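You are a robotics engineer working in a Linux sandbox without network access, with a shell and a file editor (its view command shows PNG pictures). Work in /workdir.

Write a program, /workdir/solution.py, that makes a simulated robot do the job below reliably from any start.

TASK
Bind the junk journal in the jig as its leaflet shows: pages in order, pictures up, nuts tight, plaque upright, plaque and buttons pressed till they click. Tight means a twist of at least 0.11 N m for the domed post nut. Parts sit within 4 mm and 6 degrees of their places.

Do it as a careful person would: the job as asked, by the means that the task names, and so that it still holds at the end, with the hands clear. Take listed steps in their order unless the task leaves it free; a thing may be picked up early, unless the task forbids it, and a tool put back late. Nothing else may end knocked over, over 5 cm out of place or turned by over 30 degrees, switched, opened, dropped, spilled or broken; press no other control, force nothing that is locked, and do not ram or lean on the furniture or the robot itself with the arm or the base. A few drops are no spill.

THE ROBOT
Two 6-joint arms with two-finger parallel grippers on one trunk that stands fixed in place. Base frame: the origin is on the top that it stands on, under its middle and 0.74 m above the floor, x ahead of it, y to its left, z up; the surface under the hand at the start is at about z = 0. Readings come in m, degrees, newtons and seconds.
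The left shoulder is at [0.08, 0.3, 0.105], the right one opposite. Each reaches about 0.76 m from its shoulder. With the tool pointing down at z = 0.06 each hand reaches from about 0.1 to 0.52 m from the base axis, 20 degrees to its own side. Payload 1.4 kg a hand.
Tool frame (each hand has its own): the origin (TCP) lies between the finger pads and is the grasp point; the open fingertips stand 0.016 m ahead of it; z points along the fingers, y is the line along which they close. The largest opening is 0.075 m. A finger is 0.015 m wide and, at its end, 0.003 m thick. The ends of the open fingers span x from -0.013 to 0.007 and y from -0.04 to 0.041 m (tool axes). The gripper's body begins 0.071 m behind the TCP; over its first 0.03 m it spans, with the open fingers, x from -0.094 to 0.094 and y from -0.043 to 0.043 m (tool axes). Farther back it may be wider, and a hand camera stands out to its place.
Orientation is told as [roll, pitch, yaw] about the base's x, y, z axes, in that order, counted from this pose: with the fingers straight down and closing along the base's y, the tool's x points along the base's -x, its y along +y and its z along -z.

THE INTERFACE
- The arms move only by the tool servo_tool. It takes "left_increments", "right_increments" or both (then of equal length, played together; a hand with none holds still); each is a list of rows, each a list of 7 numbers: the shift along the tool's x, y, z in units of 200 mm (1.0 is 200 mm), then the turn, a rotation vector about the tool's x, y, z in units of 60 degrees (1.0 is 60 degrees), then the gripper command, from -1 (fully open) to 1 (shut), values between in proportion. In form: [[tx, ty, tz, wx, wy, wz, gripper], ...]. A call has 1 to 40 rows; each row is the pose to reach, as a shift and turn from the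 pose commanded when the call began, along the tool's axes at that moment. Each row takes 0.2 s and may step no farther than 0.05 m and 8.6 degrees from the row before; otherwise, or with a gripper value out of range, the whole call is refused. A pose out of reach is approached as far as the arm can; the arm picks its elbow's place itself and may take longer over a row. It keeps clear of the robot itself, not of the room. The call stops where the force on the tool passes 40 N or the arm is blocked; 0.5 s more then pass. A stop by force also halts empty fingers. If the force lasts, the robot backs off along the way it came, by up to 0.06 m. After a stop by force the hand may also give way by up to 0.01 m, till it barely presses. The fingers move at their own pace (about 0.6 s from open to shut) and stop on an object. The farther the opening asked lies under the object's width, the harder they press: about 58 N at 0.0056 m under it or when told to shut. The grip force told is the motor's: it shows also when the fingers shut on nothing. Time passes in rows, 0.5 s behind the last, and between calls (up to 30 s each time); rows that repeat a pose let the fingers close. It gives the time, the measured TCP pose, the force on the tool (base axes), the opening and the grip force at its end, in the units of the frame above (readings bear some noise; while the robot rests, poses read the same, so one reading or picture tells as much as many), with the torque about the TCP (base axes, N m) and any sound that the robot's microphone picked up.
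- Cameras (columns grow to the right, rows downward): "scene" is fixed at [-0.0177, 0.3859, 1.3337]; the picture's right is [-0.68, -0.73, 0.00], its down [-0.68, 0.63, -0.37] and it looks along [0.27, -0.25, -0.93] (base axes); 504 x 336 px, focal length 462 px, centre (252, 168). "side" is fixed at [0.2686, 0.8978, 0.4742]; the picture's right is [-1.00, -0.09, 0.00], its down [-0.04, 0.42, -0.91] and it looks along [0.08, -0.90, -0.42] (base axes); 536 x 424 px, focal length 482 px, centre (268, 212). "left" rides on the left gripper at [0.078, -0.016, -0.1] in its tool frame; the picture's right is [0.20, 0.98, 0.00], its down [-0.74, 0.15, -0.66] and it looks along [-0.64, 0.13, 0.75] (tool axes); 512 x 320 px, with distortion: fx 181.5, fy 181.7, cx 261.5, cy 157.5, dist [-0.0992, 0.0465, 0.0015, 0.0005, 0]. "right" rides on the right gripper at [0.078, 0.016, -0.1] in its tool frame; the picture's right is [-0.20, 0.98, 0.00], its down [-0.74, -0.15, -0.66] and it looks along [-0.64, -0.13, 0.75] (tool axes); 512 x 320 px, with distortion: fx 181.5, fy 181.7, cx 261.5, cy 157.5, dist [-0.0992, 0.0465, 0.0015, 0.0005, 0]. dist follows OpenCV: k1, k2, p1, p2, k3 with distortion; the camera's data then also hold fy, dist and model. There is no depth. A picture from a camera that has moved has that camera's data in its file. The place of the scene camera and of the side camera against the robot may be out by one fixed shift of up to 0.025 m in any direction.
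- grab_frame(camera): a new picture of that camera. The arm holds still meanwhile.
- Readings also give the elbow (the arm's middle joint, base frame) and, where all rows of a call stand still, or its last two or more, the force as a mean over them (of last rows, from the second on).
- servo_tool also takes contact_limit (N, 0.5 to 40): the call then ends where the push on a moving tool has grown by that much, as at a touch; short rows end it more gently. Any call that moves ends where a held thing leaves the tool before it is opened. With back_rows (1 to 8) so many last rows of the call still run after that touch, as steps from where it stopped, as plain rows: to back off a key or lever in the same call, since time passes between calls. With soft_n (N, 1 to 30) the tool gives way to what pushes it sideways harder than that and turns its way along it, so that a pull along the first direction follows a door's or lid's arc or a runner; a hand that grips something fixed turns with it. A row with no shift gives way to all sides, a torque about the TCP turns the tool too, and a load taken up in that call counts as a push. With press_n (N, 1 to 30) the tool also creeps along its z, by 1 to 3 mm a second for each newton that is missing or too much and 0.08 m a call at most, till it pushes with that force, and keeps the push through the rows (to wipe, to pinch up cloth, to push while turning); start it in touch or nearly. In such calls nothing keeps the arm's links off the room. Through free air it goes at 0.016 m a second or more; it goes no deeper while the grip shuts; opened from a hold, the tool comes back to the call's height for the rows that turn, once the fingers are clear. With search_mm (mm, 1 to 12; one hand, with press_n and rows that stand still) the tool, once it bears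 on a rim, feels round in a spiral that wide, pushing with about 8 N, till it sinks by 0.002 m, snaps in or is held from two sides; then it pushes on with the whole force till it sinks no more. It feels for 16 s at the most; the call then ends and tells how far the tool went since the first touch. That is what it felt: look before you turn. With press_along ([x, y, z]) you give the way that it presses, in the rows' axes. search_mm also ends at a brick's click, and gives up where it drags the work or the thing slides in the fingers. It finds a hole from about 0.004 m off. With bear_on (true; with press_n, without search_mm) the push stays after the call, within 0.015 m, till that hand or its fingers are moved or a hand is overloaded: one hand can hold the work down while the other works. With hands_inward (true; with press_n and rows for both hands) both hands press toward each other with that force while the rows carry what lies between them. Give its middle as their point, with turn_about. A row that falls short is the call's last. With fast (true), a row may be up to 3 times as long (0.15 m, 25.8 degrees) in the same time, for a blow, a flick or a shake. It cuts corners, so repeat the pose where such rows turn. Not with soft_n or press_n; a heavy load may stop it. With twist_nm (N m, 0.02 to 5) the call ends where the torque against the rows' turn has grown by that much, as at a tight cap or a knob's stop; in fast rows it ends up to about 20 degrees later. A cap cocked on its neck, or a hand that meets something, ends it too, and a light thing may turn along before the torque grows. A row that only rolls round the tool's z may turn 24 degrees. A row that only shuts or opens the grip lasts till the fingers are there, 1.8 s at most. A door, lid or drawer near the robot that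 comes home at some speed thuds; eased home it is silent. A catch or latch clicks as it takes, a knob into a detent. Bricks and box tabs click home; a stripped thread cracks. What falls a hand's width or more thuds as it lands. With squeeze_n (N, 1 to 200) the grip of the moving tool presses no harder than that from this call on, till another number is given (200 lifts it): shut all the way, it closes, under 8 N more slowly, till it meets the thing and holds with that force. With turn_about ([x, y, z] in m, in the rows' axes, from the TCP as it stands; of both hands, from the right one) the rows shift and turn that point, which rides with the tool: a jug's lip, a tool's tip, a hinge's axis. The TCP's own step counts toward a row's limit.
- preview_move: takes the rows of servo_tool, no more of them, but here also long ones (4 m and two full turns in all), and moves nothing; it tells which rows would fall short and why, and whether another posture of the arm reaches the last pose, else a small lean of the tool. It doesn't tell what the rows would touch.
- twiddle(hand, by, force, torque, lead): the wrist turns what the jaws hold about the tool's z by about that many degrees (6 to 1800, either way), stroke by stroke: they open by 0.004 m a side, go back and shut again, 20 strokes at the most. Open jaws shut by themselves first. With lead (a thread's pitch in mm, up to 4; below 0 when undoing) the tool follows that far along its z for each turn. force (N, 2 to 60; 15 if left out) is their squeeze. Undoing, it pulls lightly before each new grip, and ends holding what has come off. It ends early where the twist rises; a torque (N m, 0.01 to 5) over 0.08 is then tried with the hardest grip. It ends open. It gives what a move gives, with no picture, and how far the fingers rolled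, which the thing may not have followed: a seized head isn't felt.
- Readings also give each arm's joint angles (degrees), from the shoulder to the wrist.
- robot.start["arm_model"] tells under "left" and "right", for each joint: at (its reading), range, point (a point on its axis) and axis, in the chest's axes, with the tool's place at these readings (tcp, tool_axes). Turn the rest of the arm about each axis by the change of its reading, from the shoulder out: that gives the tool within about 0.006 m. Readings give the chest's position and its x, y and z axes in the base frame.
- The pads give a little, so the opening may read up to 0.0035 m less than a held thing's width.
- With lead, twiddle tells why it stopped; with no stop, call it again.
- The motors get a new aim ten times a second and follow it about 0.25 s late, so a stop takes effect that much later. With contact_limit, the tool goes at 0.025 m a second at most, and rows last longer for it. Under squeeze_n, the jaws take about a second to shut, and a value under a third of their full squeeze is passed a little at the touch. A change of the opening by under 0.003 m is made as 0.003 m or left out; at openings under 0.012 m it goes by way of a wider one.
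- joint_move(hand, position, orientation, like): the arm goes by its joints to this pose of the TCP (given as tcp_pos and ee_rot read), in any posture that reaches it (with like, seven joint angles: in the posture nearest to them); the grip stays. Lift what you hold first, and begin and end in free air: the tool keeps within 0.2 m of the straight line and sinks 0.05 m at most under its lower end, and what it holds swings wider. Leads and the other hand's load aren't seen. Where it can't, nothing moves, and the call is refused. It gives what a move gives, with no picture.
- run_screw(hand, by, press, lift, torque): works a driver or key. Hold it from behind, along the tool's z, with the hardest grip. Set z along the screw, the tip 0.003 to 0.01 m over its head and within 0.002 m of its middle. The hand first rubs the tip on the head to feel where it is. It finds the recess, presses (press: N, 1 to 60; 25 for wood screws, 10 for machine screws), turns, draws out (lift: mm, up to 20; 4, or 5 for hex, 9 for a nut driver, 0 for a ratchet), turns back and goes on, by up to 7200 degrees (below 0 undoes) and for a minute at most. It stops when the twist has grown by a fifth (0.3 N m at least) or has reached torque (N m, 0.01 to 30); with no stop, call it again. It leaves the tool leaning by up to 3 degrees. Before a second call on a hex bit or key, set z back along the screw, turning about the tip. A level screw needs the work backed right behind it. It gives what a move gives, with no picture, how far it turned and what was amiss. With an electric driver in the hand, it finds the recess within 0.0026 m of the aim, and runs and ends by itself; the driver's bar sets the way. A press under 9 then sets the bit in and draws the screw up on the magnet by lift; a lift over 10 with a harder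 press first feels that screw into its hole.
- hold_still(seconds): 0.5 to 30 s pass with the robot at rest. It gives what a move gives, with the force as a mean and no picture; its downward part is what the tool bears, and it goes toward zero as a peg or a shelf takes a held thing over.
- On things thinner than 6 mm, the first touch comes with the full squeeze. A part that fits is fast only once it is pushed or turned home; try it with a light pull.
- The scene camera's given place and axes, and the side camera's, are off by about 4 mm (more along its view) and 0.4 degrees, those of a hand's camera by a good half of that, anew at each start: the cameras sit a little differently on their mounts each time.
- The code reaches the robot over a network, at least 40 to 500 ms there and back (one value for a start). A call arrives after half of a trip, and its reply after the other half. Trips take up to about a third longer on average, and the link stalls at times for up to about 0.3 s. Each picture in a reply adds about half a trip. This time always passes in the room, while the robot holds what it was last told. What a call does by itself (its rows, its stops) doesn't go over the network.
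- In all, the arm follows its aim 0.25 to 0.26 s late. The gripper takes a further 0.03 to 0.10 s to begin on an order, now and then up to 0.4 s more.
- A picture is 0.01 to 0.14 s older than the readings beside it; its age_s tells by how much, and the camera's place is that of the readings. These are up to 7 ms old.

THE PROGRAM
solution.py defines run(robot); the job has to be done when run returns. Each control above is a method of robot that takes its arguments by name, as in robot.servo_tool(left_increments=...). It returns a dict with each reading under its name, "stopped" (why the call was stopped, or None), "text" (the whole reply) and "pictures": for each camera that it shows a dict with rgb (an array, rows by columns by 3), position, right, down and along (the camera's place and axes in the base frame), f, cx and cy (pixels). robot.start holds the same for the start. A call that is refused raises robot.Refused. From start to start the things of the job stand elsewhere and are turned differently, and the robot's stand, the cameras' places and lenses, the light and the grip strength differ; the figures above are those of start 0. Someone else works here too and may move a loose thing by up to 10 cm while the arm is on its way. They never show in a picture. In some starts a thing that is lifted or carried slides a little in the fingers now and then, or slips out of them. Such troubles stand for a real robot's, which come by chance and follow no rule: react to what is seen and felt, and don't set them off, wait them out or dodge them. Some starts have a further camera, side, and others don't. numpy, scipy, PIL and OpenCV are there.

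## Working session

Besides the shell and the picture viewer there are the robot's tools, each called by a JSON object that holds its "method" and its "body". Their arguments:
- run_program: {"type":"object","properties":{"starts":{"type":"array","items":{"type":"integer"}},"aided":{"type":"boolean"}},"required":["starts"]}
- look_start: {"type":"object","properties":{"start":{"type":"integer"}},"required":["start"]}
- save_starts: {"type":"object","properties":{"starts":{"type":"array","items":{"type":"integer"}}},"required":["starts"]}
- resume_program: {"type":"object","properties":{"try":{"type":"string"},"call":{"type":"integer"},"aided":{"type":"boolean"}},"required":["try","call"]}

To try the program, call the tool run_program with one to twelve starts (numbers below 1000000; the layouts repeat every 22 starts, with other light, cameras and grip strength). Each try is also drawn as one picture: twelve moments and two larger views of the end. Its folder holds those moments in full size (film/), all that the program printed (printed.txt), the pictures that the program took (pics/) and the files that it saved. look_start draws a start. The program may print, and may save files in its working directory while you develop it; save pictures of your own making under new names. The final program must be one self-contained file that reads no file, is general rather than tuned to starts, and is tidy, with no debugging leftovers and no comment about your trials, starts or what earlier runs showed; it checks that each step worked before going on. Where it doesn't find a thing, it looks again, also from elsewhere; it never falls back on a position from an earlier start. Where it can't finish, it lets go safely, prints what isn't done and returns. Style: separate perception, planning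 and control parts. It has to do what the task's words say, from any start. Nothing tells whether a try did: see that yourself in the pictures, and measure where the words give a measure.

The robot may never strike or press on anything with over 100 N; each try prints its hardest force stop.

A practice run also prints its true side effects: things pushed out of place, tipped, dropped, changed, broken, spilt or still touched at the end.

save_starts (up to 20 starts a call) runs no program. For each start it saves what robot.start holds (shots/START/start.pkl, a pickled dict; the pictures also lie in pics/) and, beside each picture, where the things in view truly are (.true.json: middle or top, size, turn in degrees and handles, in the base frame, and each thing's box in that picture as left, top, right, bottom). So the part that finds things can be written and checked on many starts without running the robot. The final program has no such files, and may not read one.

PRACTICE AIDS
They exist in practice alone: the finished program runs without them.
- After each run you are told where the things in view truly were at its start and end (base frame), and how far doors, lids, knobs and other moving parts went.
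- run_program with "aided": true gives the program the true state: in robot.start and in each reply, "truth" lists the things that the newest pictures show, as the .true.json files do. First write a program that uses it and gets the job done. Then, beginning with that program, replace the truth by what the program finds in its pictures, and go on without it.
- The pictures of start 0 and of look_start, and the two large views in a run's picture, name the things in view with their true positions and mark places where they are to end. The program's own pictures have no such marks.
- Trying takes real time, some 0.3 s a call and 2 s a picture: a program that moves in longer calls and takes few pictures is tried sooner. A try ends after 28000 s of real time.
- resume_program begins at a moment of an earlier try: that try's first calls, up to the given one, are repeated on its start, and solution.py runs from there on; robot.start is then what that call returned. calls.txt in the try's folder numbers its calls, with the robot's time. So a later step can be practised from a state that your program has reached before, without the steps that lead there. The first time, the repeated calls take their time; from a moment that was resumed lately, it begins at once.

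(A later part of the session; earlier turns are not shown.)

```bash
cd /workdir && cat src/i_parts.py src/z_run.py
```

```text
# =============================================================================
# The job: strip, washers, nuts, plaque and buttons
# =============================================================================


class Lookout:
    """Finds the small parts, also when they have been moved or dropped."""

    def __init__(self, place):
        self.place, self.bench, self.looks, self.searched = place, place.bench, 0, False

    def look(self, sight):
        def look():
            self.looks += 1
            postures = {hand: arm.q for hand, arm in self.place.arms.items()}
            hand, q = best_lookout(self.place.rig.models, self.bench, postures, sight, self.looks)
            arm = self.place.arms[hand]
            if arm.width > 0:
                arm.grip(0.0)
            self.place.travel(arm, q)
            return arm, arm.look()

        return persist(look, times=3)

    def find_tray(self):
        points = apply(self.bench.jig, [0.2 * Y, *itertools.product((-0.18, 0, 0.18), (0.1, 0.31), (0,))])
        for _ in range(4):
            _, view = self.look(Sight(points, Z, 20, (0.27, 0.35)))
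            fit = find_tray(view, self.bench)
            show(fit, "tray")  #DBG
            if fit is not None and fit.match > GOOD_MATCH:
                self.bench.tray = level(fit.T)
                self.bench.take_in(view)
                for part in self.bench.tray_parts():
                    self.bench.expect(part)
                return
        raise Trouble("the tray was not found")

    def search(self, kind):
        """Looks over all the table round the jig, for the sake of a part of that kind."""
        if kind in ("strip", "washer"):
            self.find_tray()
        self.searched, unseen = True, table_points(self.bench)
        enough = 0.015 * len(unseen)
        for _ in range(9):
            if len(unseen) < enough:
                break
            patch = next_patch(self.bench, unseen)
            _, view = self.look(Sight(patch, Z, 20, (0.25, 0.32)))
            self.bench.take_in(view)
            if kind == "strip":
                self.bench.hints += spot_strip(view, self.bench, patch[0])
            show_view(view, "survey", len(unseen))  #DBG
            seen = np.all([view_quality(view, self.bench, unseen + 0.007 * d) > 0.4 for d in (X, Y, -X, -Y)], 0)
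            unseen = unseen[~seen & (np.linalg.norm(unseen - patch[0], axis=1) > 0.02)]
        note("hints", [(h.look, round(float(h.strength), 1), (h.T - self.bench.jig)[:2, 3].round(3).tolist()) for h in self.bench.hints])  #DBG

    def inspect(self, kind, hint):
        """Looks closely at a hint, from a little away from the jig, and returns the part if it is one of that kind."""
        point = hint.T[:3, 3]
        away = unit((point - self.bench.jig[:3, 3]) * [1, 1, 0] + 1e-6)
        _, view = self.look(Sight(point + 0.025 * np.array([0 * X, X, Y, -X, -Y]), Z + 0.1 * away, 12, (0.15, 0.22)))
        if kind != "strip":
            self.bench.forget(hint.look, point)
        self.bench.take_in(view)
        near = [new for new in self.bench.hints if new.look == hint.look and norm((new.T - hint.T)[:2, 3]) < 0.013]
        return identify(view, self.bench, kind, max(near, key=lambda new: new.strength, default=hint).T)

    def look_at_journal(self):
        """A picture of the journal from straight above, the camera's pose fixed by the jig."""
        arm, view = self.look(Sight(jig_points(self.bench), Z, 10, (0.17, 0.22)))
        fit = locate_jig(view, self.bench)
        if fit.match > GOOD_MATCH - 0.08:
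            self.place.learn(arm, view, fit)
        return view

    def find(self, kind, lost=False):
        """The part of that kind to take next; one that was `lost` is first looked for on the journal."""
        for _ in range(2 * lost):
            part = find_on_journal(self.look_at_journal(), self.bench, kind)
            if part is not None:
                return part
        if kind == "nut" and not self.searched:
            self.search(kind)
        for again in (True, True, False):
            tried = []
            while len(tried) < 5:
                hints = [hint for hint in self.bench.hints if hint.look == LOOKS[kind]
                         and all(norm((hint.T - old.T)[:2, 3]) > 0.013 for old in tried)]
                if not hints:
                    break
                tried.append(max(hints, key=lambda hint: hint.strength))
                part = self.inspect(kind, tried[-1])
                if part is not None:
                    return part
            if again:
                self.search(kind)
        raise Trouble(f"no {kind} was found")


class Piece:
    """Brings one small part home on the journal."""

    def __init__(self, place, lookout, kind, spot):
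        self.place, self.lookout, self.bench, self.models = place, lookout, place.bench, place.rig.models
        self.kind, self.spot, self.seat = kind, spot, seat_of(place.bench, kind, spot)
        self.arm = self.hold = self.width = self.part = None
        self.failed, self.grasp, self.lost = [], None, False

    def mount(self):
        persist(self.bring, lambda: persist(self.recover, times=3), 8)
        self.bench.mounted.append(Part(self.kind, self.seat))

    def bring(self):
        """Takes the part, setting it down for a better hold where that is needed, and puts it on its pin."""
        for _ in range(7):
            self.grasp = None
            self.part = self.lookout.find(self.kind, self.lost)
            self.lost = self.part.T[2, 3] > JIG_SIZE[2]
            self.grasp = plan_grasp(self.models, self.bench, self.part, self.seat, self.failed)
            if self.grasp is None:
                self.shove(self.part)
                continue
            self.pick(self.part, self.grasp)
            if self.grasp.final:
                self.fit_on()
                return self.leave_home()
            self.set_down()
        raise Trouble(f"no good hold on the {self.kind} was found")

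    def recover(self):
        """After a trouble: leaves the part on the table, and takes the hand away."""
        if self.grasp is None:
            return
        self.failed.append(self.grasp.hold)
        if self.hold is not None and self.arm.holding:
            self.arm.glide(shifted(self.arm.tool, 0.02 * Z), free=False)
            self.set_down()
        else:
            self.let_go()
            self.place.back_off(self.arm)

    def taken(self, hold):
        self.hold, self.arm.load, self.lost = hold, part_balls(self.kind, inverse(hold)), True

    def let_go(self, room=FINGER_ROOM):
        self.arm.grip(self.width + room)
        self.hold, self.arm.load = None, NO_BALLS

    def shove(self, part):
        """Pushes a part that can't be grasped where it lies into the open, with shut fingers."""
        hand, behind, way = plan_shove(self.models, self.bench, part)
        arm, end = self.place.arms[hand], shifted(behind, way)
        note("shove", hand, behind[:3, 2].round(2), behind[:3, 1].round(2), way)  #DBG
        arm.grip(0.0)
        self.place.make_way(arm, [backed(behind, 0.03), behind, end])
        self.place.travel(arm, arm.model.joints(backed(behind, 0.03)))
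        with suppress(Stop):
            arm.glide(backed(behind, 0.012))
            arm.glide(behind, behind, step=0.003, free=False)
            show_view(arm.look(), "behind_" + self.kind, arm.shortfall * 1e3, arm.reply[hand + "_wrist_force"])  #DBG
            arm.glide(end, step=0.002, free=False)
        self.bench.forget(LOOKS[self.kind], part_middle(part))
        self.bench.expect(Part(self.kind, shifted(part.T, (arm.tool - behind)[:3, 3] * [1, 1, 0] - 0.004 * unit(way))))
        show_view(arm.look(), "shoved_" + self.kind, arm.shortfall * 1e3, arm.reply[hand + "_wrist_force"])  #DBG
        clear = shifted(arm.tool, 0.003 * (Z - unit(way)))
        arm.glide(clear, backed(clear, 0.03), free=False)

    def pick(self, part, grasp):
        self.arm, self.width, hold = self.place.arms[grasp.hold.hand], grasp.width, grasp.hold.T
        arm, bench = self.arm, self.bench
        note("grasp", self.kind, arm.hand, grasp.final, "tip", apply(hold, FINGER_REACH * Z) * 1e3, "tool z", (part.T @ hold)[:3, 2].round(2))  #DBG
        arm.grip(grasp.width + FINGER_ROOM)
        self.place.make_way(arm, [backed(part.T @ hold, APPROACH), part.T @ hold])
        self.place.travel(arm, arm.model.joints(backed(part.T @ hold, APPROACH)))
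        view = arm.look(fine=True)
        if view_quality(view, bench, part_middle(part) + 0.007 * np.array([X, Y, -X, -Y])).min() > 0:
            fit = refit_part(view, bench, part, 0.0025, 0.0003, 0, 2)
            show(fit, "ready_" + self.kind)  #DBG
            if fit.match < PART_MATCH:
                raise Trouble(f"the {self.kind} isn't where it was")
            part = Part(self.kind, fit.T)
        arm.glide(backed(part.T @ hold, 0.02))
        arm.glide(part.T @ hold, step=0.004, free=False)
        part = Part(self.kind, shifted(part.T, self.touch_down(part.T @ hold) * Z))
        show_view(arm.look(), "at_" + self.kind, (arm.tool - part.T @ hold)[:3, 3] * 1e3)  #DBG
        held = inverse(arm.tool) @ part.T
        arm.grip(0.0)
        note("gripped", arm.opening, arm.reply[arm.hand + "_gripper_force"])  #DBG
        if not arm.holding or abs(arm.opening + 0.001 - grasp.width) > 0.004:
            raise Trouble(f"the fingers missed the {self.kind}")
        held[1, 3] = inverse(hold)[1, 3]
        self.taken(inverse(held))
        bench.forget(LOOKS[self.kind], part_middle(part))
        arm.glide(backed(arm.tool, 0.012), step=0.004, free=False)
        arm.withdraw(APPROACH - 0.012)

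    def touch_down(self, tool):
        """Feels with the fingertips for the ground just under them, and returns how much higher it is than thought."""
        arm = self.arm
        tips = placed(tool, fine_hand_balls(arm.hand, arm.width))
        gap = (tips[:, 2] - tips[:, 3] - self.bench.ground(tips[:, :3])).min()
        if gap > 0.004:
            return 0.0
        for beyond in (0.0035, 0.006):
            arm.glide(shifted(tool, -(gap + beyond) * Z), step=0.003, free=False)
            if arm.shortfall[2] < -0.002:
                break
        rise = float(np.clip((arm.tool - tool)[2, 3] + gap, -0.004, 0.003))
        note("touch", "gap", gap * 1e3, "rise", rise * 1e3, "short", arm.shortfall * 1e3)  #DBG
        arm.glide(shifted(tool, (rise - 0.0015 * (gap < 0.001)) * Z), step=0.003, free=False)
        return rise

    def set_down(self):
        arm = self.arm
        T = plan_set_down(self.models, self.bench, self.part, Grasp(Hold(arm.hand, self.hold), self.width, False), self.seat)
        tool = T @ self.hold
        self.place.make_way(arm, [backed(tool, APPROACH), tool])
        self.place.travel(arm, arm.model.joints(backed(tool, APPROACH)))
        arm.glide(backed(tool, 0.015))
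        arm.glide(shifted(tool, -0.002 * Z), step=0.004, free=False)
        show_view(arm.look(), "down_" + self.kind, arm.shortfall * 1e3)  #DBG
        self.let_go()
        self.bench.expect(Part(self.kind, T))
        self.lost = False
        arm.withdraw(APPROACH)

    def fit_on(self):
        """Puts the held part on its pin, and presses or screws it home if it is one that snaps or has a thread."""
        arm = self.arm
        seat = best_seat(arm.model, self.bench, self.kind, self.seat, self.hold, self.width)[0]
        snaps = self.kind in ("button", "plaque")
        on_top = shifted(seat, (STUD_HEIGHT if snaps else POST_TOP - seat[2, 3]) * Z)
        self.place.make_way(arm, [shifted(on_top, HOVER * Z) @ self.hold, seat @ self.hold])
        self.place.travel(arm, arm.model.joints(shifted(on_top, HOVER * Z) @ self.hold))
        for side in (1, -1, 1):
            self.sight()
            self.place.rig.sounds.clear()
            if self.thread(on_top, side) and (not snaps or self.snap()):
                return self.screw_down(seat) if self.kind == "nut" else None
            arm.glide(shifted(arm.tool, 0.008 * Z), shifted(on_top, HOVER * Z) @ self.hold, step=0.005, free=False)
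            arm.get_in_step()
        raise Trouble(f"the {self.kind} doesn't go on")

    def leave_home(self):
        """Lets the part go, and checks by sight that it is on its seat."""
        self.let_go(0.008)
        with suppress(Stop):
            self.arm.withdraw(APPROACH)
        looks = [lambda: self.arm.look(fine=True), *[self.lookout.look_at_journal] * 3]
        if not any(is_home(look(), self.bench, Part(self.kind, self.seat)) for look in looks):
            raise Trouble(f"the {self.kind} isn't on its seat")

    def sight(self):
        """Looks past the held part at the jig, and corrects both the arm's model and the hold."""
        arm, bench = self.arm, self.bench
        arm.check_load()
        view = arm.look(fine=True)
        carried = inverse(view.T) @ arm.tool
        fit = locate_jig(view, bench, around=[(arm.tool @ inverse(self.hold), part_shape(self.kind))])
        show(fit, "jig")  #DBG
        if fit.match > GOOD_MATCH - 0.08:
            self.place.learn(arm, view, fit)
        tool = view.T @ carried
        fits = [locate_in_hand(view, bench, Part(self.kind, tool @ inverse(self.hold)), tool, slip) for slip in (0.0015, 0.005)]
        held = fits[fits[1].match > fits[0].match + 0.07]
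        T = held.T if held.match > PART_MATCH else held.guess
        middle = (inverse(tool) @ T @ self.grasp.hold.T)[1, 3]
        arm.model.learn_pinch(middle, held.support.sum() * (held.match > PART_MATCH))
        show(held, "held_" + self.kind, "tilt", tilt_of(held.T), [round(f.match, 2) for f in fits], "mid", middle * 1e3, arm.model.pinch_middle * 1e3)  #DBG
        self.taken(inverse(shifted(T, (arm.model.pinch_middle - middle) * tool[:3, 1])) @ arm.tool)

    def land(self, T, depth, stir=()):
        """Lifts the part a little, takes it over the pose T and sends it that far below; returns its shift from T."""
        arm, below = self.arm, shifted(T, -depth * Z)
        here = arm.tool @ inverse(self.hold)
        lifted, above = shifted(here, max(T[2, 3] + 0.0035 - here[2, 3], 0) * Z), shifted(T, 0.0035 * Z)
        poses = [lifted, lifted, above, above, below, *(below @ motion for motion in stir)]
        arm.glide(*(each @ self.hold for each in poses), step=0.003, free=False)
        return (arm.tool @ inverse(self.hold) - T)[:3, 3]

    def thread(self, on_top, side):
        """Feels for the pin's top with the part held aside, then pecks about till the part sinks below that height."""
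        depth, least, lowest = SINKING[self.kind]
        aside = 0.005 * side * unit((on_top @ self.hold)[:3, 1] * [1, 1, 0])
        rim = self.land(shifted(on_top, aside), 0.008)[2]
        note("rim", rim * 1e3, self.arm.reply[self.arm.hand + "_wrist_force"])  #DBG
        if rim < -0.0078:
            return False
        on_top, aims, landings = shifted(on_top, max(rim, lowest) * Z), [], []
        while len(aims) < 12:
            aim = next_peck(aims, landings)
            stir = stirring(0.002, 1.2 * (self.kind == "strip")) if aims and self.kind in ("strip", "washer", "nut") else ()
            aims.append(aim)
            landings.append(aim + self.land(shifted(on_top, aim), depth, stir))
            note("peck", (aim * 1e3).round(1), (landings[-1] * 1e3).round(1), self.arm.reply[self.arm.hand + "_wrist_force"])  #DBG
            if landings[-1][2] < -least or self.place.rig.heard("snap", "click") or is_caught(aims, landings):
                return True
            on_top = shifted(on_top, max(landings[-1][2] - 0.0007, 0) * Z)
        return False

    def snap(self):
        """Presses harder and harder till the part is heard to snap in."""
        arm, rig = self.arm, self.place.rig
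        rest, point = arm.q, apply(arm.tool, inverse(self.hold)[:3, 3])
        for force in (12, 19, 26, 32, 38):
            if not rig.heard("snap", "click"):
                arm.push(rest, point, force)
                note("pushed", force, ((arm.tool - arm.model.tool(rest))[:3, 3] * 1e3).round(1), arm.reply[arm.hand + "_wrist_force"], arm.reply[arm.hand + "_wrist_torque"], rig.sounds)  #DBG
        arm.follow(np.linspace(arm.goal, rest, 3)[1:], free=False)
        return rig.heard("snap", "click")

    def screw_down(self, seat):
        """Turns the nut stroke by stroke till two strokes running end on the twist that it takes."""
        arm = self.arm
        angles = stroke_angles(arm.model, self.bench, seat, self.hold, self.width)
        start, turned, tight = (arm.tool @ inverse(self.hold))[2, 3] - seat[2, 3] - 0.0005, 0, 0

        def way(angles):
            height = start - min(THREAD_LEAD * turned / 360, 0.003)
            return arm.model.joints(shifted(seat @ pose(R=turns(2, angles)), height * Z) @ self.hold)

        def angle():
            return angles[np.argmin(effort(way(angles), arm.q))]

        while turned < 4000:
            if turned:
                arm.grip(self.width + 0.008)
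                arm.get_in_step()
                with suppress(Stop):
                    arm.follow(way(np.arange(angle(), min(angle() + 48 if tight else 360, angles[0]) + 1, STROKE_STEP)), free=False)
                arm.grip(0.0)
                if not arm.holding:
                    raise Trouble("the nut has come off its post")
            first = angle()
            stroke = np.arange(first, angles[-1] - 1, -3)[:16] if tight else angles[angles <= first]
            tight = tight + 1 if arm.twist(way(stroke), TIGHT) else 0
            turned += max(first - angle(), STROKE_STEP)
            note("stroke", turned, tight, angles[[0, -1]], ((arm.tool @ inverse(self.hold) - seat)[:3, 3] * 1e3).round(1), arm.reply[arm.hand + "_wrist_torque"])  #DBG
            if tight == 2:
                return
        self.let_go(0.008)
        raise Trouble("the nut doesn't get tight")
def run(robot):
    place = Workplace(robot)
    to_do = [f"{name} sheet" for name in LEAFLET_ORDER] + [kind for kind, _ in PART_ORDER]
    try:
        place.survey()
        for name in LEAFLET_ORDER:
            DEV["checkpoint"](place, f"s{len(place.bench.laid)}")  #DBG
            Sheet(place, name).bind()
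            del to_do[0]
        DEV["checkpoint"](place, "s11")  #DBG
        lookout = Lookout(place)
        lookout.find_tray()
        for kind, spot in PART_ORDER:
            DEV["checkpoint"](lookout, f"p{len(place.bench.mounted)}")  #DBG
            Piece(place, lookout, kind, spot).mount()
            del to_do[0]
        print("The journal is bound.")
    except (Trouble, ValueError) as trouble:
        note("GAVE UP", __import__("traceback").format_exc())  #DBG
        print(f"Not done: {', '.join(to_do)}; {trouble}.")
    if place.bench:
        place.clear()
```

```bash
cd /workdir && cat src/h_sheets.py && cat t61.py t32.py t53.py t50.py
```

```text
# =============================================================================
# The job: pages and cover
# =============================================================================


class Watch:
    """A hand that stands still over the jig, its camera's pose fixed by the jig itself."""

    def __init__(self, place, arm):
        view = arm.look()
        fit = locate_jig(view, place.bench)
        show(fit, "jig")  #DBG
        if fit.match > GOOD_MATCH - 0.08:
            place.learn(arm, view, fit)
        self.arm, self.drift = arm, view.T @ inverse(arm.tool @ arm.model.mount)

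    def look(self):
        view = self.arm.look()
        view.T = self.drift @ view.T
        return view


class Sheet:
    """Brings one sheet from the rack onto the posts."""

    def __init__(self, place, name):
        self.place, self.bench, self.arms, self.name = place, place.bench, place.arms, name
        self.slot = min(slot for slot in self.bench.leans if SLOTS[slot] == name)
        self.hold = self.wanted = self.tilt = self.layer = self.watch = self.push = None
        self.picks, self.lays = [], 0

    @property
    def holder(self):
        return self.arms[self.hold.hand]

    def taken(self, hold):
        self.hold = hold
        self.holder.load = sheet_balls(self.name, inverse(hold.T))

    def let_go(self, width):
        self.holder.grip(width)
        self.holder.load, self.hold = NO_BALLS, None

    def bind(self):
        persist(self.pick, self.leave_in_rack, 5)
        persist(self.lay, self.lift_clear, 5)
        persist(self.push_down, lambda: self.place.back_off(self.layer), 3)
        self.bench.laid.append(self.name)

    def leave_in_rack(self):
        """After a pick that failed: lets the sheet be, and looks anew where the rack is."""
        if self.slot in self.bench.leans:
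            if self.hold:
                self.let_go(SHEET_OPENING)
            for arm in (self.arms[hold.hand] for hold in self.picks[-1:]):
                arm.grip(SHEET_OPENING)
                self.place.back_off(arm)
                self.place.travel(arm, PARKED, open_rack=True)
            self.place.find_rack()

    def lift_clear(self):
        """After a pass or a lay that failed: parts the hands, and lifts the sheet off the posts."""
        if self.hold is None:
            return
        holder, free = self.holder, self.arms[other(self.hold.hand)]
        free.grip(0.02)
        self.place.back_off(free)
        holder.check_load()
        if holder.tool[2, 3] < POST_TOP + 0.025:
            holder.glide(shifted(holder.tool, 0.025 * Z), free=False)

    def pick(self):
        bench = self.bench
        if self.hold:
            return
        (hold, way_out), (self.wanted, self.tilt) = plan_sheet(self.place.rig.models, bench, self.slot, self.picks)
        self.picks.append(hold)
        arm = self.arms[hold.hand]
        ready = backed(bench.sheet_in(self.slot) @ hold.T)
        arm.grip(SHEET_OPENING)
        self.place.make_way(arm, [ready, *(bench.rack @ upright_in(self.slot) @ T @ hold.T for T in (pose(), way_out))])
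        self.place.travel(arm, arm.model.joints(ready), open_rack=True)
        view = arm.look()
        rack = locate_rack(view, bench)
        show(rack, "rack")  #DBG
        fit = locate_in_rack(view, bench, rack.T, self.slot)
        show(fit, "slot", self.slot)  #DBG
        if min(rack.match, fit.match + 0.05) < GOOD_MATCH:
            raise Trouble(f"the {self.name} sheet isn't where it was")
        bench.rack, sheet = level(rack.T), fit.T
        arm.glide(backed(sheet @ hold.T, 0.03))
        arm.glide(sheet @ hold.T, step=0.005)
        arm.grip(0)
        if not arm.holding or arm.opening > sheet_size(self.name)[2] + 0.002:
            raise Trouble(f"the fingers missed the {self.name} sheet")
        self.taken(Hold(arm.hand, clamped(inverse(sheet) @ arm.tool)))
        upright = rack.T @ upright_in(self.slot)
        self.draw_out(upright)
        del bench.leans[self.slot]
        arm.glide(upright @ way_out @ self.hold.T, step=0.012)
        show_view(arm.look(), "out")  #DBG

    def draw_out(self, upright):
        """Lifts the sheet from its slot; one that sticks is pulled harder while the free hand holds the rack down."""
        arm, helper = self.holder, self.arms[other(self.hold.hand)]
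        arm.glide(upright @ pose(0.002 * X) @ self.hold.T, step=0.004, free=False)
        if self.pull(upright, 0.012, 0.0008, 3):
            return
        arm.glide(shifted(arm.tool, -0.002 * Z), free=False)
        space = self.place.rig.space(helper, obstacles(self.bench, open_rack=True))
        above, on = plan_hold_down(space, self.bench, self.slot)
        helper.grip(0.0)
        self.place.travel(helper, helper.model.joints(above), make_way=False, open_rack=True)
        helper.glide(on, step=0.005, free=False)
        helper.push(helper.goal, apply(on, FINGER_REACH * Z), 15)
        note("held down", helper.reply[helper.hand + "_wrist_force"], (inverse(self.bench.rack) @ on)[:3, 2:].T)  #DBG
        try:
            if not self.pull(upright, 0.028, 0.004, 9):
                raise Trouble(f"the {self.name} sheet sticks in its slot")
        except Trouble:
            arm.glide(shifted(arm.tool, -0.002 * Z), free=False)
            raise
        finally:
            helper.glide(on, above, free=False)
            self.place.travel(helper, PARKED, make_way=False, open_rack=True)

    def pull(self, upright, lead, more, tries):
        """Pulls the sheet up with the command `lead` ahead; where it stalls, it is rocked and pulled by `more`."""
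        arm, foot = self.holder, pose(-sheet_size(self.name)[0] / 2 * X)
        stalls, before = 0, -1.0
        while stalls <= tries:
            risen = (inverse(upright @ foot) @ arm.tool @ inverse(self.hold.T) @ foot)[0, 3]
            note("risen", risen, "stalls", stalls, *(a.reply[a.hand + "_wrist_force"] for a in self.arms.values()), arm.reply[arm.hand + "_wrist_torque"])  #DBG
            if risen > SLOT_LIFT - 0.004:
                return True
            stalls, before = stalls + (risen < before + 0.003), max(risen, before)
            lifted, sway = upright @ pose((risen + lead + more * stalls) * X) @ foot, min(1.5 * stalls, 5)
            rocking = [lifted @ pose(R=turn(Z, angle)) @ inverse(foot) for angle in ((sway, -sway, 0) if sway else (0,))]
            arm.glide(*(sheet @ self.hold.T for sheet in rocking), step=0.004, free=False)
        return False

    def locate(self, view, slip, doubt):
        """Finds the held sheet in a picture, also if it has slid in the fingers."""
        guess, pinch = self.holder.tool @ inverse(clamped(self.hold.T)), self.hold.T[:3, 3]
        fit = locate_held(view, self.name, guess, pinch, slip, doubt)
        if fit.match < GOOD_MATCH + 0.1:
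            fit = max(fit, locate_held(view, self.name, guess, pinch, 0.01, doubt), key=lambda fit: fit.match)
        show(fit, "held_" + self.name)  #DBG
        if fit.match < GOOD_MATCH - 0.05:
            raise Trouble(f"the {self.name} sheet isn't seen in the {self.hold.hand} hand")
        return fit.T

    def pass_on(self, holds):
        giver, taker = self.holder, self.arms[other(self.hold.hand)]
        near = {hand: arm.q for hand, arm in self.arms.items()}
        sheet, hold = plan_pass(self.place.rig.models, self.bench, self.name, self.hold, holds, near)
        self.place.travel(giver, giver.model.joints(sheet @ self.hold.T))
        taker.grip(0.02)
        sheet = giver.tool @ inverse(self.hold.T)
        ready = taker.model.joints(backed(sheet @ hold.T))
        eye = unit((taker.model.tool(ready) @ taker.model.mount - sheet)[:3, 3])
        points = apply(sheet, [0 * Z, *sheet_corners(self.name)])
        sights = [Sight(points, eye + 1.5 * side * sheet[:3, 2], 25, (0.15, 0.22)) for side in (-1, 1)]
        sheet = self.locate(self.place.look_from(taker, sights, ready), 0.004, 0.002)
        self.taken(Hold(giver.hand, clamped(inverse(sheet) @ giver.tool)))
        self.place.travel(taker, taker.model.joints(backed(sheet @ hold.T)), make_way=False)
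        taker.glide(sheet @ hold.T, step=0.006)
        taker.grip(0)
        if not taker.holding:
            raise Trouble(f"the {taker.hand} hand missed the {self.name} sheet")
        self.let_go(0.02)
        self.taken(Hold(taker.hand, clamped(inverse(sheet) @ taker.tool)))
        giver.withdraw(0.045)

    def over(self, height, tilt, aside=(0, 0)):
        """The tool's pose that has the holes on the posts' lines at that height."""
        return shifted(over_posts(self.bench, self.name, height, tilt), (*aside, 0)) @ self.hold.T

    def suits(self):
        """Whether the sheet is held about as the lay needs it."""
        shift, degrees = apart(self.hold.T, self.wanted.T)
        return self.hold.hand == self.wanted.hand and shift < 0.009 and degrees < 8

    def lay(self):
        if self.hold is None:
            return
        self.lays += 1
        for passes in range(5):
            if self.suits() and (passes or self.lays % 2):
                break
            self.pass_on(next_holds(self.name, self.hold, self.wanted))
        self.layer, tilt = self.holder, self.tilt
        self.push = plan_push(self.layer.model, self.bench, self.over(POST_TOP + 0.005, tilt))
        self.watch = self.take_up_watch(tilt, self.push)
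        self.thread(self.watch, tilt)
        self.let_go(0.01 + sheet_size(self.name)[2])
        self.layer.withdraw(0.032)
        self.layer.glide(shifted(self.layer.tool, 0.025 * Z))

    def take_up_watch(self, tilt, push):
        """Puts the free hand's camera over the posts, and then the sheet under it."""
        place, bench, layer, watcher = self.place, self.bench, self.holder, self.arms[other(self.hold.hand)]
        high, hover = POST_TOP + 0.03, POST_TOP + 0.005
        postures = layer.model.joints(np.array([self.over(high, tilt), self.over(hover, tilt), push[0]]))
        if not joint_room(postures).min() > 0:
            raise Trouble(f"the {self.name} sheet can't be brought over the posts in this hold")
        place.travel(layer, waiting_posture(Space(layer.model, layer.carried, obstacles(bench)), bench, postures[0]))
        there = np.vstack([layer.balls()]
                          + [np.vstack(arm_balls(layer.model, q, hand_balls(layer.hand, 0.02))) for q in postures])
        points = apply(over_posts(bench, self.name, hover, tilt), [0.013 * Y, *POSTS, *POSTS, *sheet_corners(self.name)])
        sight = Sight(np.vstack([points, jig_points(bench)]), Z + 0.15 * Y, 12, (0.14, 0.22))
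        space = Space(watcher.model, hand_balls(watcher.hand, 0), obstacles(bench, jig_top=high + 0.005), there)
        watcher.grip(0.0)
        place.travel(watcher, best_viewpoint(space, watcher.q, [sight]))
        watch = Watch(place, watcher)
        place.travel(layer, postures[0], make_way=False, jig_top=stack_top(bench.laid))
        return watch

    def holes(self, watch, slip=0.0015):
        """Where the held sheet's holes are, from the posts' feet."""
        sheet = self.locate(watch.look(), slip, 0.0012)
        self.taken(Hold(self.hold.hand, inverse(sheet) @ self.holder.tool))
        holes = apply(inverse(self.bench.jig) @ sheet, sheet_holes(self.name) - sheet_size(self.name)[2] / 2 * Z) - POSTS
        note("holes", (holes.ravel() * 1e3).round(1))  #DBG
        return holes

    def thread(self, watch, tilt):
        """Lowers the sheet onto the posts, and stirs it round on their tips till both are through."""
        layer, hover, low = self.holder, POST_TOP + 0.004 + stagger(tilt), release_height(self.bench, tilt)
        self.holes(watch, 0.004)
        for _ in range(4):
            for _ in range(5):
                layer.glide(self.over(hover + 0.008, tilt), step=0.005)
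                layer.glide(self.over(hover, tilt), step=0.002)
                if np.linalg.norm(self.holes(watch)[:, :2], axis=1).max() < 0.0011:
                    break
            for radius in (0, 0.0012, 0.002, 0.003):
                circle = [radius * turn(Z, angle)[:2, 1] for angle in range(0, 405, 45) if radius]
                layer.glide(*(self.over(low, tilt, aside) for aside in (*circle, (0, 0))), step=0.0015, free=False)
                holes = self.holes(watch)
                if holes[:, 2].max() < POST_TOP - 0.0025 and np.linalg.norm(holes[:, :2], axis=1).max() < 0.002:
                    return
        raise Trouble(f"the {self.name} sheet doesn't go onto the posts")

    def push_down(self):
        """Pushes the sheet down the posts with shut fingers, and checks by touch and by sight that it lies there."""
        arm, (above, down) = self.layer, self.push
        arm.grip(0.0)
        self.place.travel(arm, arm.model.joints(above), make_way=False, jig_top=POST_TOP)
        arm.glide(down, step=0.005, free=False)
        note("push short", (arm.shortfall * 1e3).round(1))  #DBG
        short = -arm.shortfall[2]
        arm.glide(above)
        flat = over_posts(self.bench, self.name, stack_top(self.bench.laid), (0, 0))
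        fit = Fit([self.watch.look()], sheet_shape(self.name), flat, freedoms((0.001, 0.001, 0.001), (0.5, 0.5, 0.7))).search(500)
        show(fit, "laid", self.name, (apply(inverse(self.bench.jig) @ fit.T, sheet_holes(self.name)) - POSTS).ravel() * 1000)  #DBG
        if short > 0.009 or fit.match < 0.1:
            raise Trouble(f"the {self.name} sheet doesn't lie flat on the stack")
from t59 import *
S=[];L=[]
for hand,Q,k,why,s,a in rows:
    if k is None: S+=[(hand,q) for q in Q[13:][::-1][:9:4]];L+=[1]*len(Q[13:][::-1][:9:4])
    elif 'body' in why and k>13: S+=[(hand,Q[k-1]),(hand,Q[k])];L+=[1,-1]
L=np.array(L);O=[];I=[];Fo=[]
for h,q in S:
    o,f,i=arm_balls(M[h],q,hand_balls(h,.03));mir=np.array([1,-MIRROR[h],1,1]);O.append(o*mir);I.append(i*mir);Fo.append(f*mir)
O,I,Fo=map(np.array,(O,I,Fo));n=O.shape[1]-3
up=np.array([ball_gap(O[:,:n],I[:,k:k+1]) for k in range(6)]).T
def comps(p):
    return np.stack([Box(pose((.06+p[0],.3,0)),p[1:4]).gap(O)-p[4],
      ball_gap(O,np.broadcast_to(np.array([[.06,.3,.02,p[5]],[.06,.3,.06,p[6]]]),(len(O),2,4))),
      (up-p[7:13]).min(1),
      Box(pose(),(p[13],p[14],.065)).gap(O)-p[15],Box(pose((-.1,0,.5)),(p[16],p[17],.5)).gap(O)],1)
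def res(p):
    g=comps(p).min(1);return np.r_[np.maximum(0.001-L*g,0)*1e3,(p-p0)*30]
p0=np.array([0,.037,.1,.02,.015,.05,.05,*[.01]*6,.05,.05,0,.133,.035])
r=least_squares(res,p0,loss='soft_l1',x_scale=.01);p=r.x;print((p*1e3).round())
C=comps(p);g=C.min(1)
for c in range(5):
    m=C.argmin(1)==c
    print(c,'stop',(m&(L<0)).sum(),(np.percentile(g[m&(L<0)],[50,75,90,97,100])*1e3).round(1),'free',(np.percentile(g[m&(L>0)],[0,3,10,25])*1e3).round(1))
m=(L<0)&(g>.012)
for k in np.flatnonzero(m)[::3][:12]:
    T=M[S[k][0]].tool(S[k][1]);print(round(g[k]*1e3),C[k].argmin(),S[k][0][0],S[k][1].round().astype(int),T[:3,3].round(2),T[:3,2].round(1),T[:3,0].round(1))
from t24 import *
from t28 import mkbench
import time
O=pickle.load(open('hints_all.pkl','rb'))
def setup(s):
    pl=dev.restore(globals(),None,rundir(s).split('/')[-1],'cal');b=pl.bench;b.mounted=[];b.tray=O[s][0];b.laid=list(LEAFLET_ORDER);b.leans={};b.hints=[]
    for h in sorted((Hint(*h) for h in O[s][1]),key=lambda h:-h.strength):
        if all(apart(h.T,k.T)[0]>.015 for k in b.hints if k.look==h.look): b.hints.append(h)
    return pl,b
def parts_of(s,b):
    P=list(b.tray_parts())
    for look,kind,n in(('brass','nut',2),('plaque','plaque',1),('button','button',2)):
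        H=[h for h in b.hints if h.look==look and all(norm((h.T-p.T)[:2,3])>.01 for p in b.tray_parts())][:n]
        for h in H:
            T=resting(b,kind,h.T)
            for d in data:
                if d[0]==s and d[2]=='s' and norm((d[4]-h.T)[:2,3])<.015: T=locate_lying(d[3],b,'nut',h.T).T;break
            P.append(Part(kind,T))
    return P
if __name__=='__main__':
  for s in ([int(a) for a in sys.argv[1:]] or STARTS):
    pl,b=setup(s);M=pl.rig.models;txt=[];t0=time.time()
    for part,(kind,spot) in zip(parts_of(s,b),PART_ORDER):
        assert kind==part.kind
        seat=seat_of(b,kind,spot);t=f'{kind[0]}:'
        for it in range(6):
            g=plan_grasp(M,b,part,seat)
            if g is None:
                h,on,way=plan_shove(M,b,part);t+=f'SHOVE{way[:2].round(2)}';b.forget(LOOKS[kind],part_middle(part));part=Part(kind,shifted(part.T,way));continue
            tool=part.T@g.hold.T;tip=apply(g.hold.T,.016*Z)
            b.hints=[h for h in b.hints if norm(h.T[:2,3]-part_middle(part)[:2])>.011]
            if g.final: t+=f'{g.hold.hand[0]}{tip[2]*1e3:.0f}'+(f'a{norm(tip[:2])*1e3:.0f}' if norm(tip[:2])>1e-4 else '')+('W' if g.width>.04 else '')+(f'L{np.degrees(np.arcsin(-tool[2,0])):.0f}' if abs(tool[2,0])>.05 else '')+f'({best_seat(M[g.hold.hand],b,kind,seat,g.hold.T,g.width)[1]:.1f})';break
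            t+=f'[t{tilt_of(part.T):.0f} {g.hold.hand[0]} lean{np.degrees(np.arcsin(-tool[2,0])):.0f} z{tip[2]*1e3:.0f}'
            try: T=plan_set_down(M,b,part,g,seat)
            except Trouble: t+='NODOWN';break
            t+=f'>t{tilt_of(T):.0f} z{T[2,3]*1e3:.0f} {(T-b.jig)[:2,3].round(2)}]';part=Part(kind,level(T) if tilt_of(T)<45 else T)
        b.mounted.append(Part(kind,seat));txt.append(t)
    print(s,*txt,f'{time.time()-t0:.0f}s')
from t51 import *
def chain(pl,b,part):
    M=pl.rig.models;kind=part.kind;seat=seat_for(b,kind);t=''
    for it in range(6):
        g=plan_grasp(M,b,part,seat)
        if g is None:
            try: h,on,way=plan_shove(M,b,part)
            except Trouble: return t+'NODRAG'
            t+=f'[drag {h[0]} z{on[:3,2].round(2)} {way[:2].round(2)}]';part=Part(kind,shifted(part.T,way));continue
        tool=part.T@g.hold.T;tip=apply(g.hold.T,.016*Z)
        t+=f'[{g.hold.hand[0]} z{tool[:3,2].round(2)} tip{(tip*1e3).round(1)} w{g.width}'
        if g.final: return t+' FINAL]'
        try: T=plan_set_down(M,b,part,g,seat)
        except Trouble: return t+'NODOWN'
        t+=f'>t{tilt_of(T):.0f} {T[:2,3].round(2)}]';part=Part(kind,level(T) if tilt_of(T)<45 else T)
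    return t+'LONG'
if __name__=='__main__':
    pl,b=state('029_start61','p4');t0=time.time()
    for n in(163,168):
        part=Part('nut',dev.unfit(globals(),f'runs/029_start61/f/{n}.pkl').T);b.forget('brass',part_middle(part),.08);print(chain(pl,b,part),time.time()-t0)
    for lay,run,kind,T in sum((pickle.load(open(f'/tmp/bad{k}.pkl','rb')) for k in(0,1)),[]):
        pl,b=state(run,'p4');fixup(pl);b.hints=[h for h in b.likely_hints() if apart(h.T,T)[0]>.04]
        print(lay,kind,T[:2,3].round(3),chain(pl,b,Part(kind,T)),flush=True)
import sys,dev,time,pickle
DEV={};note=show=show_view=lambda *a:None
dev.load(globals())
def state(run,tag):
    lk=dev.restore(globals(),None,run,tag);return lk.place,lk.bench
if __name__=='__main__':
    pl,b=state('029_start61','p4');M=pl.rig.models
    f=dev.unfit(globals(),'runs/029_start61/f/163.pkl');part=Part('nut',f.T)
    print(part.T.round(3),b.jig[:3,3],b.tray[:3,3],yaw_of(b.tray))
    seat=seat_of(b,'nut',POSTS[1])
    for hand,model in M.items():
        merits,grasps=zip(*grasp_options(model,b,'nut',part.T,seat))
        holds=np.array([g.hold.T for g in grasps]);tools=part.T@holds
        q=model.joints(tools);room=joint_room(q)
        sp=work_space(model,b,part_middle(part),.02)
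        print(hand,len(grasps),(room>2).sum(),len(sp.boxes))
        ok=room>2
        G=sp.gaps(q[ok]);fit=fitness(sp,tools[ok])
        o=np.argsort(-G.min(1))[:25]
        for k in o:
            T=tools[ok][k];print('z',T[:3,2].round(2),'x',T[:3,0].round(2),'tip',(apply(holds[ok][k],.016*Z)*1e3).round(1),'q',q[ok][k].round(),'room',room[ok][k].round(),'gap',(G[k].min()*1e3).round(1),G[k].argmin(),'fit',fit[k].round(2))
        for k,x in enumerate(sp.boxes): print(k,x.T[:3,3].round(3),x.half.round(3))
        break
```

```bash
cd /workdir && cat t59.py && cat stub_prev.py && cat ed.py && grep -h "meet the robot" runs/029_start*/replies.txt | wc -l; for d in runs/029_start* runs/03[12]_start*; do echo $d $(grep -c "meet the robot" $d/replies.txt); done
```

```text
from t50 import *
import re,collections
D=pickle.load(open('runs/033_start58/prev.pkl','rb'))+pickle.load(open('runs/033_start59/prev.pkl','rb'))
M={h:ArmModel(h,pose()) for h in HANDS}
rows=[]
for hand,Q,t in D:
    m=re.search(r'row (\d+): ([^;]*); short by ([.\d]+) m and ([.\d]+)',t)
    rows.append((hand,Q,int(m[1])-1 if m else None,m[2] if m else t[:50],float(m[3]) if m else 0,float(m[4]) if m else 0))
def feats(hand,q):
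    c=hand_balls(hand,.03);o,f,i=arm_balls(M[hand],q,c);n=len(c)
    return dict(foot=ball_gap(o[:n],i[-2:]),upper=ball_gap(o[:n],i[:-2]),wfoot=ball_gap(o[n:],i[-2:]),wupper=ball_gap(o[n:],i[:-2]),base=Box(pose(),(0.05,0.05,0.065)).gap(o),pole=Box(pose((-0.1,0,0.5)),(0.133,0.035,0.5)).gap(np.vstack([o,f])))
if __name__=='__main__':
    print(collections.Counter(r[3] for r in rows).most_common(6));print(D[0][2][:400])
    G=collections.defaultdict(list)
    for hand,Q,k,why,s,a in rows:
        if k is None: F=feats(hand,Q[-1]);w=min(F,key=F.get);G['free',w].append(F[w]);continue
        if 'body' in why or 'itself' in why:
            F=feats(hand,Q[k]);w=min(F,key=F.get);G['early' if k<13 else 'stop',w].append(F[w]+s)
    for k in sorted(G): print(k,len(G[k]),(np.percentile(G[k],[0,10,50,90,100])*1e3).round())
import os;os.environ['OPENBLAS_NUM_THREADS']='1'
import sys;sys.path.insert(0,'/workdir')
import dev,pickle,re
DEV={}
dev.load(globals());cv2.setNumThreads(1)
def main(robot):
    N=dev.start_no();rng=np.random.default_rng(N);rig=Rig(robot);hand=HANDS[N%2];arm=rig.arms[hand];m=arm.model
    rig.arms[other(hand)].rise(-60)
    arm.grip(0.03);q0=arm.q.copy();T0=forward(hand,q0);carried=hand_balls(hand,.03)
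    trunk=[Box(pose(),(0.05,0.05,0.065)),Box(pose((-0.1,0,0.5)),(0.133,0.035,0.5))]
    sp=Space(m,carried,trunk,own_gap=0);out=[];base=arm_base(hand)
    while len(out)<700:
        R=Rotation.random(random_state=rng.integers(1<<30)).as_matrix()
        if R[2,2]>-.55 and rng.random()<.9 or R[2,2]>.3: continue
        c=base*[1,1,0] if rng.random()<.7 else np.zeros(3);a=rng.uniform(-100,100)
        u=turn(Z,a)@X;z=rng.uniform(.015,.09) if rng.random()<.8 else rng.uniform(.09,.3)
        Ts=pose(c+np.arange(.36,.03,-.004)[:,None]*u+z*Z,R);q=m.joints(Ts);ok=joint_room(q)>3
        g=np.where(ok,sp.gaps(q).min(1),np.nan)
        far=np.flatnonzero(g>.06)
        if not len(far): continue
        i=far[-1];j=i
        while j+1<len(g) and j-i<25 and ok[j+1] and g[j]>-.02: j+=1
        if j==i or g[j]>.02 or np.abs(np.diff(q[i:j+1],axis=0)).max()>12: continue
        lead=np.linspace(q0,q[i],15)[1:-1]
        if sp.gaps(lead).min()<.055: continue
        Q=np.vstack([lead,q[i:j+1]]);rows=[]
        for x in Q:
            d=difference(T0,forward(hand,x));rows.append([*(d[:3]/.2).tolist(),*(np.degrees(d[3:])/60).tolist(),.2])
        try: t=robot.r.preview_move(**{hand+'_increments':rows})['text']
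        except robot.Refused as e: t='REFUSED '+str(e)
        out.append((hand,Q,t))
    pickle.dump(out,open('prev.pkl','wb'))
def run(robot): dev.harness(globals(),robot,main)
import re
def sub(path,old,new,count=1):
    path='/workdir/src/'+path
    s=open(path).read();assert s.count(old)==count,(path,old[:60],s.count(old))
    open(path,'w').write(s.replace(old,new))
def swap(path,head,new):
    """replace a top-level function or a method that starts with `head`"""
    path='/workdir/src/'+path
    s=open(path).read();assert s.count(head)==1,(head,s.count(head));i=s.index(head);ind=len(head)-len(head.lstrip())
    m=re.compile(r'\n\n(?=\n\S)' if ind==0 else r'\n(?=\n    [a-z@])|\n(?=\n\n\S)|\n\Z').search(s,i)
    end=m.start() if m else len(s.rstrip('\n'))
    open(path,'w').write(s[:i]+new.strip('\n')+s[end:])
9
runs/029_start55 0
runs/029_start56 0
runs/029_start57 0
runs/029_start58 0
runs/029_start59 9
runs/029_start60 0
runs/029_start61 0
runs/029_start62 0
runs/029_start63 0
runs/029_start64 0
runs/029_start65 0
runs/031_start55 3
runs/031_start56 0
runs/031_start57 3
runs/031_start58 0
runs/031_start59 0
runs/031_start61 0
runs/032_start55 2
runs/032_start58 16
runs/032_start60 0
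runs/032_start61 4
runs/032_start62 0
```

```bash
cd /workdir && grep -h -m2 -A0 "meet the robot" runs/029_start59/replies.txt | cut -c1-900; echo; grep -n "meet the robot" runs/029_start59/replies.txt | cut -c1-20; grep -n "AGAIN" runs/029_start59/log.txt | cut -c1-200; sed -n 1,30p runs/029_start59/replies.txt | cut -c1-250
```

```text
870 servo_tool right {'right_increments': 3} t 2056.4 stop None p [0.2995, -0.2722, 0.0658] F [-0.3, 0.8, 23.1] M [0.01, -0.45, -0.05] o 0.0194 55.8 ["right hand out of reach, approached as far as the arm can: row 2 (row 2: the arm would meet the robot's body; short by 0.006 m and 1.0 degrees)"]
871 servo_tool right {'right_increments': 6} t 2057.2 stop None p [0.2995, -0.2722, 0.0658] F [0.3, 0.5, 22.5] M [-0.01, -0.46, -0.03] o 0.0194 56.0 ["right hand out of reach, approached as far as the arm can: row 1 (row 1: the arm would meet the robot's body; short by 0.024 m and 5.0 degrees)"]

707:870 servo_tool r
708:871 servo_tool r
709:872 servo_tool r
717:881 servo_tool r
718:882 servo_tool r
719:883 servo_tool r
727:892 servo_tool r
728:893 servo_tool r
729:894 servo_tool r
855:[846 2001s c82] AGAIN the button isn't where it was 
922:[897 2092s c86] AGAIN the button doesn't go on 
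1 joint_move left {'hand': 'left', 'position': [0.3966, 0.295, 0.1241], 'orientation': [-0.6, 0.4, 0.0]} t 2.6 stop None p [0.3967, 0.2948, 0.1241] F [0.1, 0.2, 0.0] M [0.01, 0.0, -0.01] o 0.075 0.1 []
2 servo_tool left {'left_increments': 10} t 5.2 stop None p [0.3228, 0.3013, 0.232] F [2.4, -0.2, 3.5] M [-0.04, 0.05, 0.06] o 0.075 0.1 []
3 servo_tool left {'left_increments': 2} t 6.8 stop None p [0.3222, 0.3012, 0.2318] F [0.5, 0.2, 0.8] M [-0.04, 0.04, 0.04] o 0.0 39.9 []
4 servo_tool left {'left_increments': 2} t 7.8 stop None p [0.3222, 0.3012, 0.2318] F [0.8, 0.2, 1.2] M [-0.02, 0.06, -0.02] o 0.0 39.4 []
5 joint_move right {'hand': 'right', 'position': [0.1627, -0.5409, 0.1314], 'orientation': [-1.4, -1.0, -0.2]} t 8.6 stop None p [0.1627, -0.5409, 0.1314] F [-0.2, 0.2, -0.5] M [0.0, 0.0, -0.05] o 0.075 0.0 []
6 servo_tool right {'right_increments': 26} t 14.5 stop None p [0.3207, -0.2999, 0.2309] F [-0.4, -1.1, 0.8] M [-0.01, 0.03, 0.05] o 0.075 0.1 []
7 servo_tool right {'right_increments': 2} t 15.9 stop None p [0.3203, -0.2994, 0.2315] F [1.3, -0.4, 1.0] M [0.03, 0.03, 0.05] o 0.0 39.6 []
8 servo_tool right {'right_increments': 2} t 16.9 stop None p [0.3203, -0.2994, 0.2315] F [0.7, -1.0, 1.6] M [0.02, 0.02, 0.04] o 0.0 39.6 []
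9 servo_tool left {'left_increments': 19} t 21.4 stop None p [0.37, -0.2188, 0.2106] F [-0.8, 1.1, 0.7] M [0.13, 0.01, 0.0] o 0.0 39.6 []
11 servo_tool left {'left_increments': 24} t 27.8 stop None p [0.2711, -0.2223, 0.2046] F [0.8, 2.9, -0.3] M [0.09, 0.01, -0.03] o 0.0 39.1 []
13 servo_tool left {'left_increments': 12} t 31.4 stop None p [0.3233, -0.2407, 0.1241] F [-0.9, 0.7, -0.2] M [-0.09, -0.06, 0.08] o 0.0 39.5 []
15 servo_tool left {'left_increments': 9} t 34.4 stop None p [0.3838, -0.2386, 0.1794] F [-3.8, 3.6, -1.0] M [0.04, -0.02, 0.01] o 0.0 39.4 []
17 servo_tool left {'left_increments': 6} t 36.9 stop None p [0.3997, -0.2642, 0.1756] F [-4.0, 3.2, -1.2] M [-0.04, -0.02, 0.03] o 0.0 39.6 []
19 servo_tool left {'left_increments': 40} t 46.0 stop None p [0.3448, -0.2372, 0.1459] F [1.2, -3.1, 2.0] M [0.09, 0.12, -0.02] o 0.0 40.3 []
21 servo_tool left {'left_increments': 22} t 51.6 stop None p [0.2662, -0.1261, 0.1152] F [0.7, -2.0, 0.9] M [-0.05, 0.07, 0.04] o 0.0 39.5 []
23 servo_tool left {'left_increments': 34} t 59.5 stop None p [0.3217, 0.2995, 0.231] F [-0.3, -1.6, -1.6] M [0.07, -0.02, -0.03] o 0.0 39.6 []
24 servo_tool right {'right_increments': 18} t 63.8 stop None p [0.3565, -0.2876, 0.1648] F [0.3, 0.4, 1.9] M [-0.07, -0.03, 0.04] o 0.0 40.1 []
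26 servo_tool right {'right_increments': 7} t 66.6 stop None p [0.2473, -0.3102, 0.1368] F [1.7, -1.2, 1.5] M [0.02, 0.06, -0.04] o 0.0 39.4 []
28 servo_tool right {'right_increments': 34} t 74.6 stop None p [0.3308, -0.2753, 0.1299] F [-0.9, -1.6, 0.2] M [0.08, 0.06, 0.01] o 0.0 39.7 []
30 servo_tool right {'right_increments': 8} t 77.5 stop None p [0.3702, -0.2645, 0.1274] F [-2.7, 0.7, -1.1] M [-0.04, -0.02, -0.05] o 0.0 40.1 []
32 servo_tool right {'right_increments': 10} t 80.9 stop None p [0.435, -0.2264, 0.1037] F [-2.5, -1.6, 0.9] M [0.02, -0.01, -0.03] o 0.0 39.4 []
34 servo_tool right {'right_increments': 35} t 89.0 stop None p [0.3689, -0.2265, 0.129] F [2.3, 0.9, 0.1] M [-0.01, 0.03, 0.05] o 0.0 39.4 []
36 servo_tool right {'right_increments': 8} t 91.7 stop None p [0.2704, -0.2546, 0.1135] F [0.5, 0.5, 1.5] M [-0.02, 0.08, -0.04] o 0.0 39.4 []
38 servo_tool right {'right_increments': 16} t 96.0 stop None p [0.3217, -0.3005, 0.2308] F [-2.0, 0.7, -2.6] M [0.01, -0.04, -0.01] o 0.0 40.1 []
39 servo_tool right {'right_increments': 15} t 99.8 stop None p [0.3586, -0.4583, 0.2128] F [-1.1, 1.8, -1.0] M [-0.06, 0.01, 0.04] o 0.0 39.8 []
41 servo_tool right {'right_increments': 2} t 101.6 stop None p [0.3587, -0.4584, 0.2129] F [-1.3, 3.1, -1.1] M [-0.04, 0.0, 0.01] o 0.0139 0.0 []
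42 servo_tool right {'right_increments': 40} t 110.3 stop None p [0.4239, -0.4061, 0.162] F [0.0, 0.1, 0.5] M [-0.02, 0.01, 0.04] o 0.0139 0.1 []
43 servo_tool right {'right_increments': 11} t 113.1 stop None p [0.3723, -0.4346, 0.1119] F [-2.3, -0.9, 1.2] M [-0.03, -0.01, 0.07] o 0.0139 0.1 []
45 servo_tool right {'right_increments': 2} t 114.6 stop None p [0.3745, -0.4447, 0.1073] F [2.6, 1.1, -0.6] M [0.04, -0.01, -0.01] o 0.0139 0.1 []
46 servo_tool right {'right_increments': 7} t 116.6 stop None p [0.3744, -0.4693, 0.0929] F [2.0, 2.5, 0.5] M [0.07, -0.02, 0.02] o 0.0139 0.0 []
```

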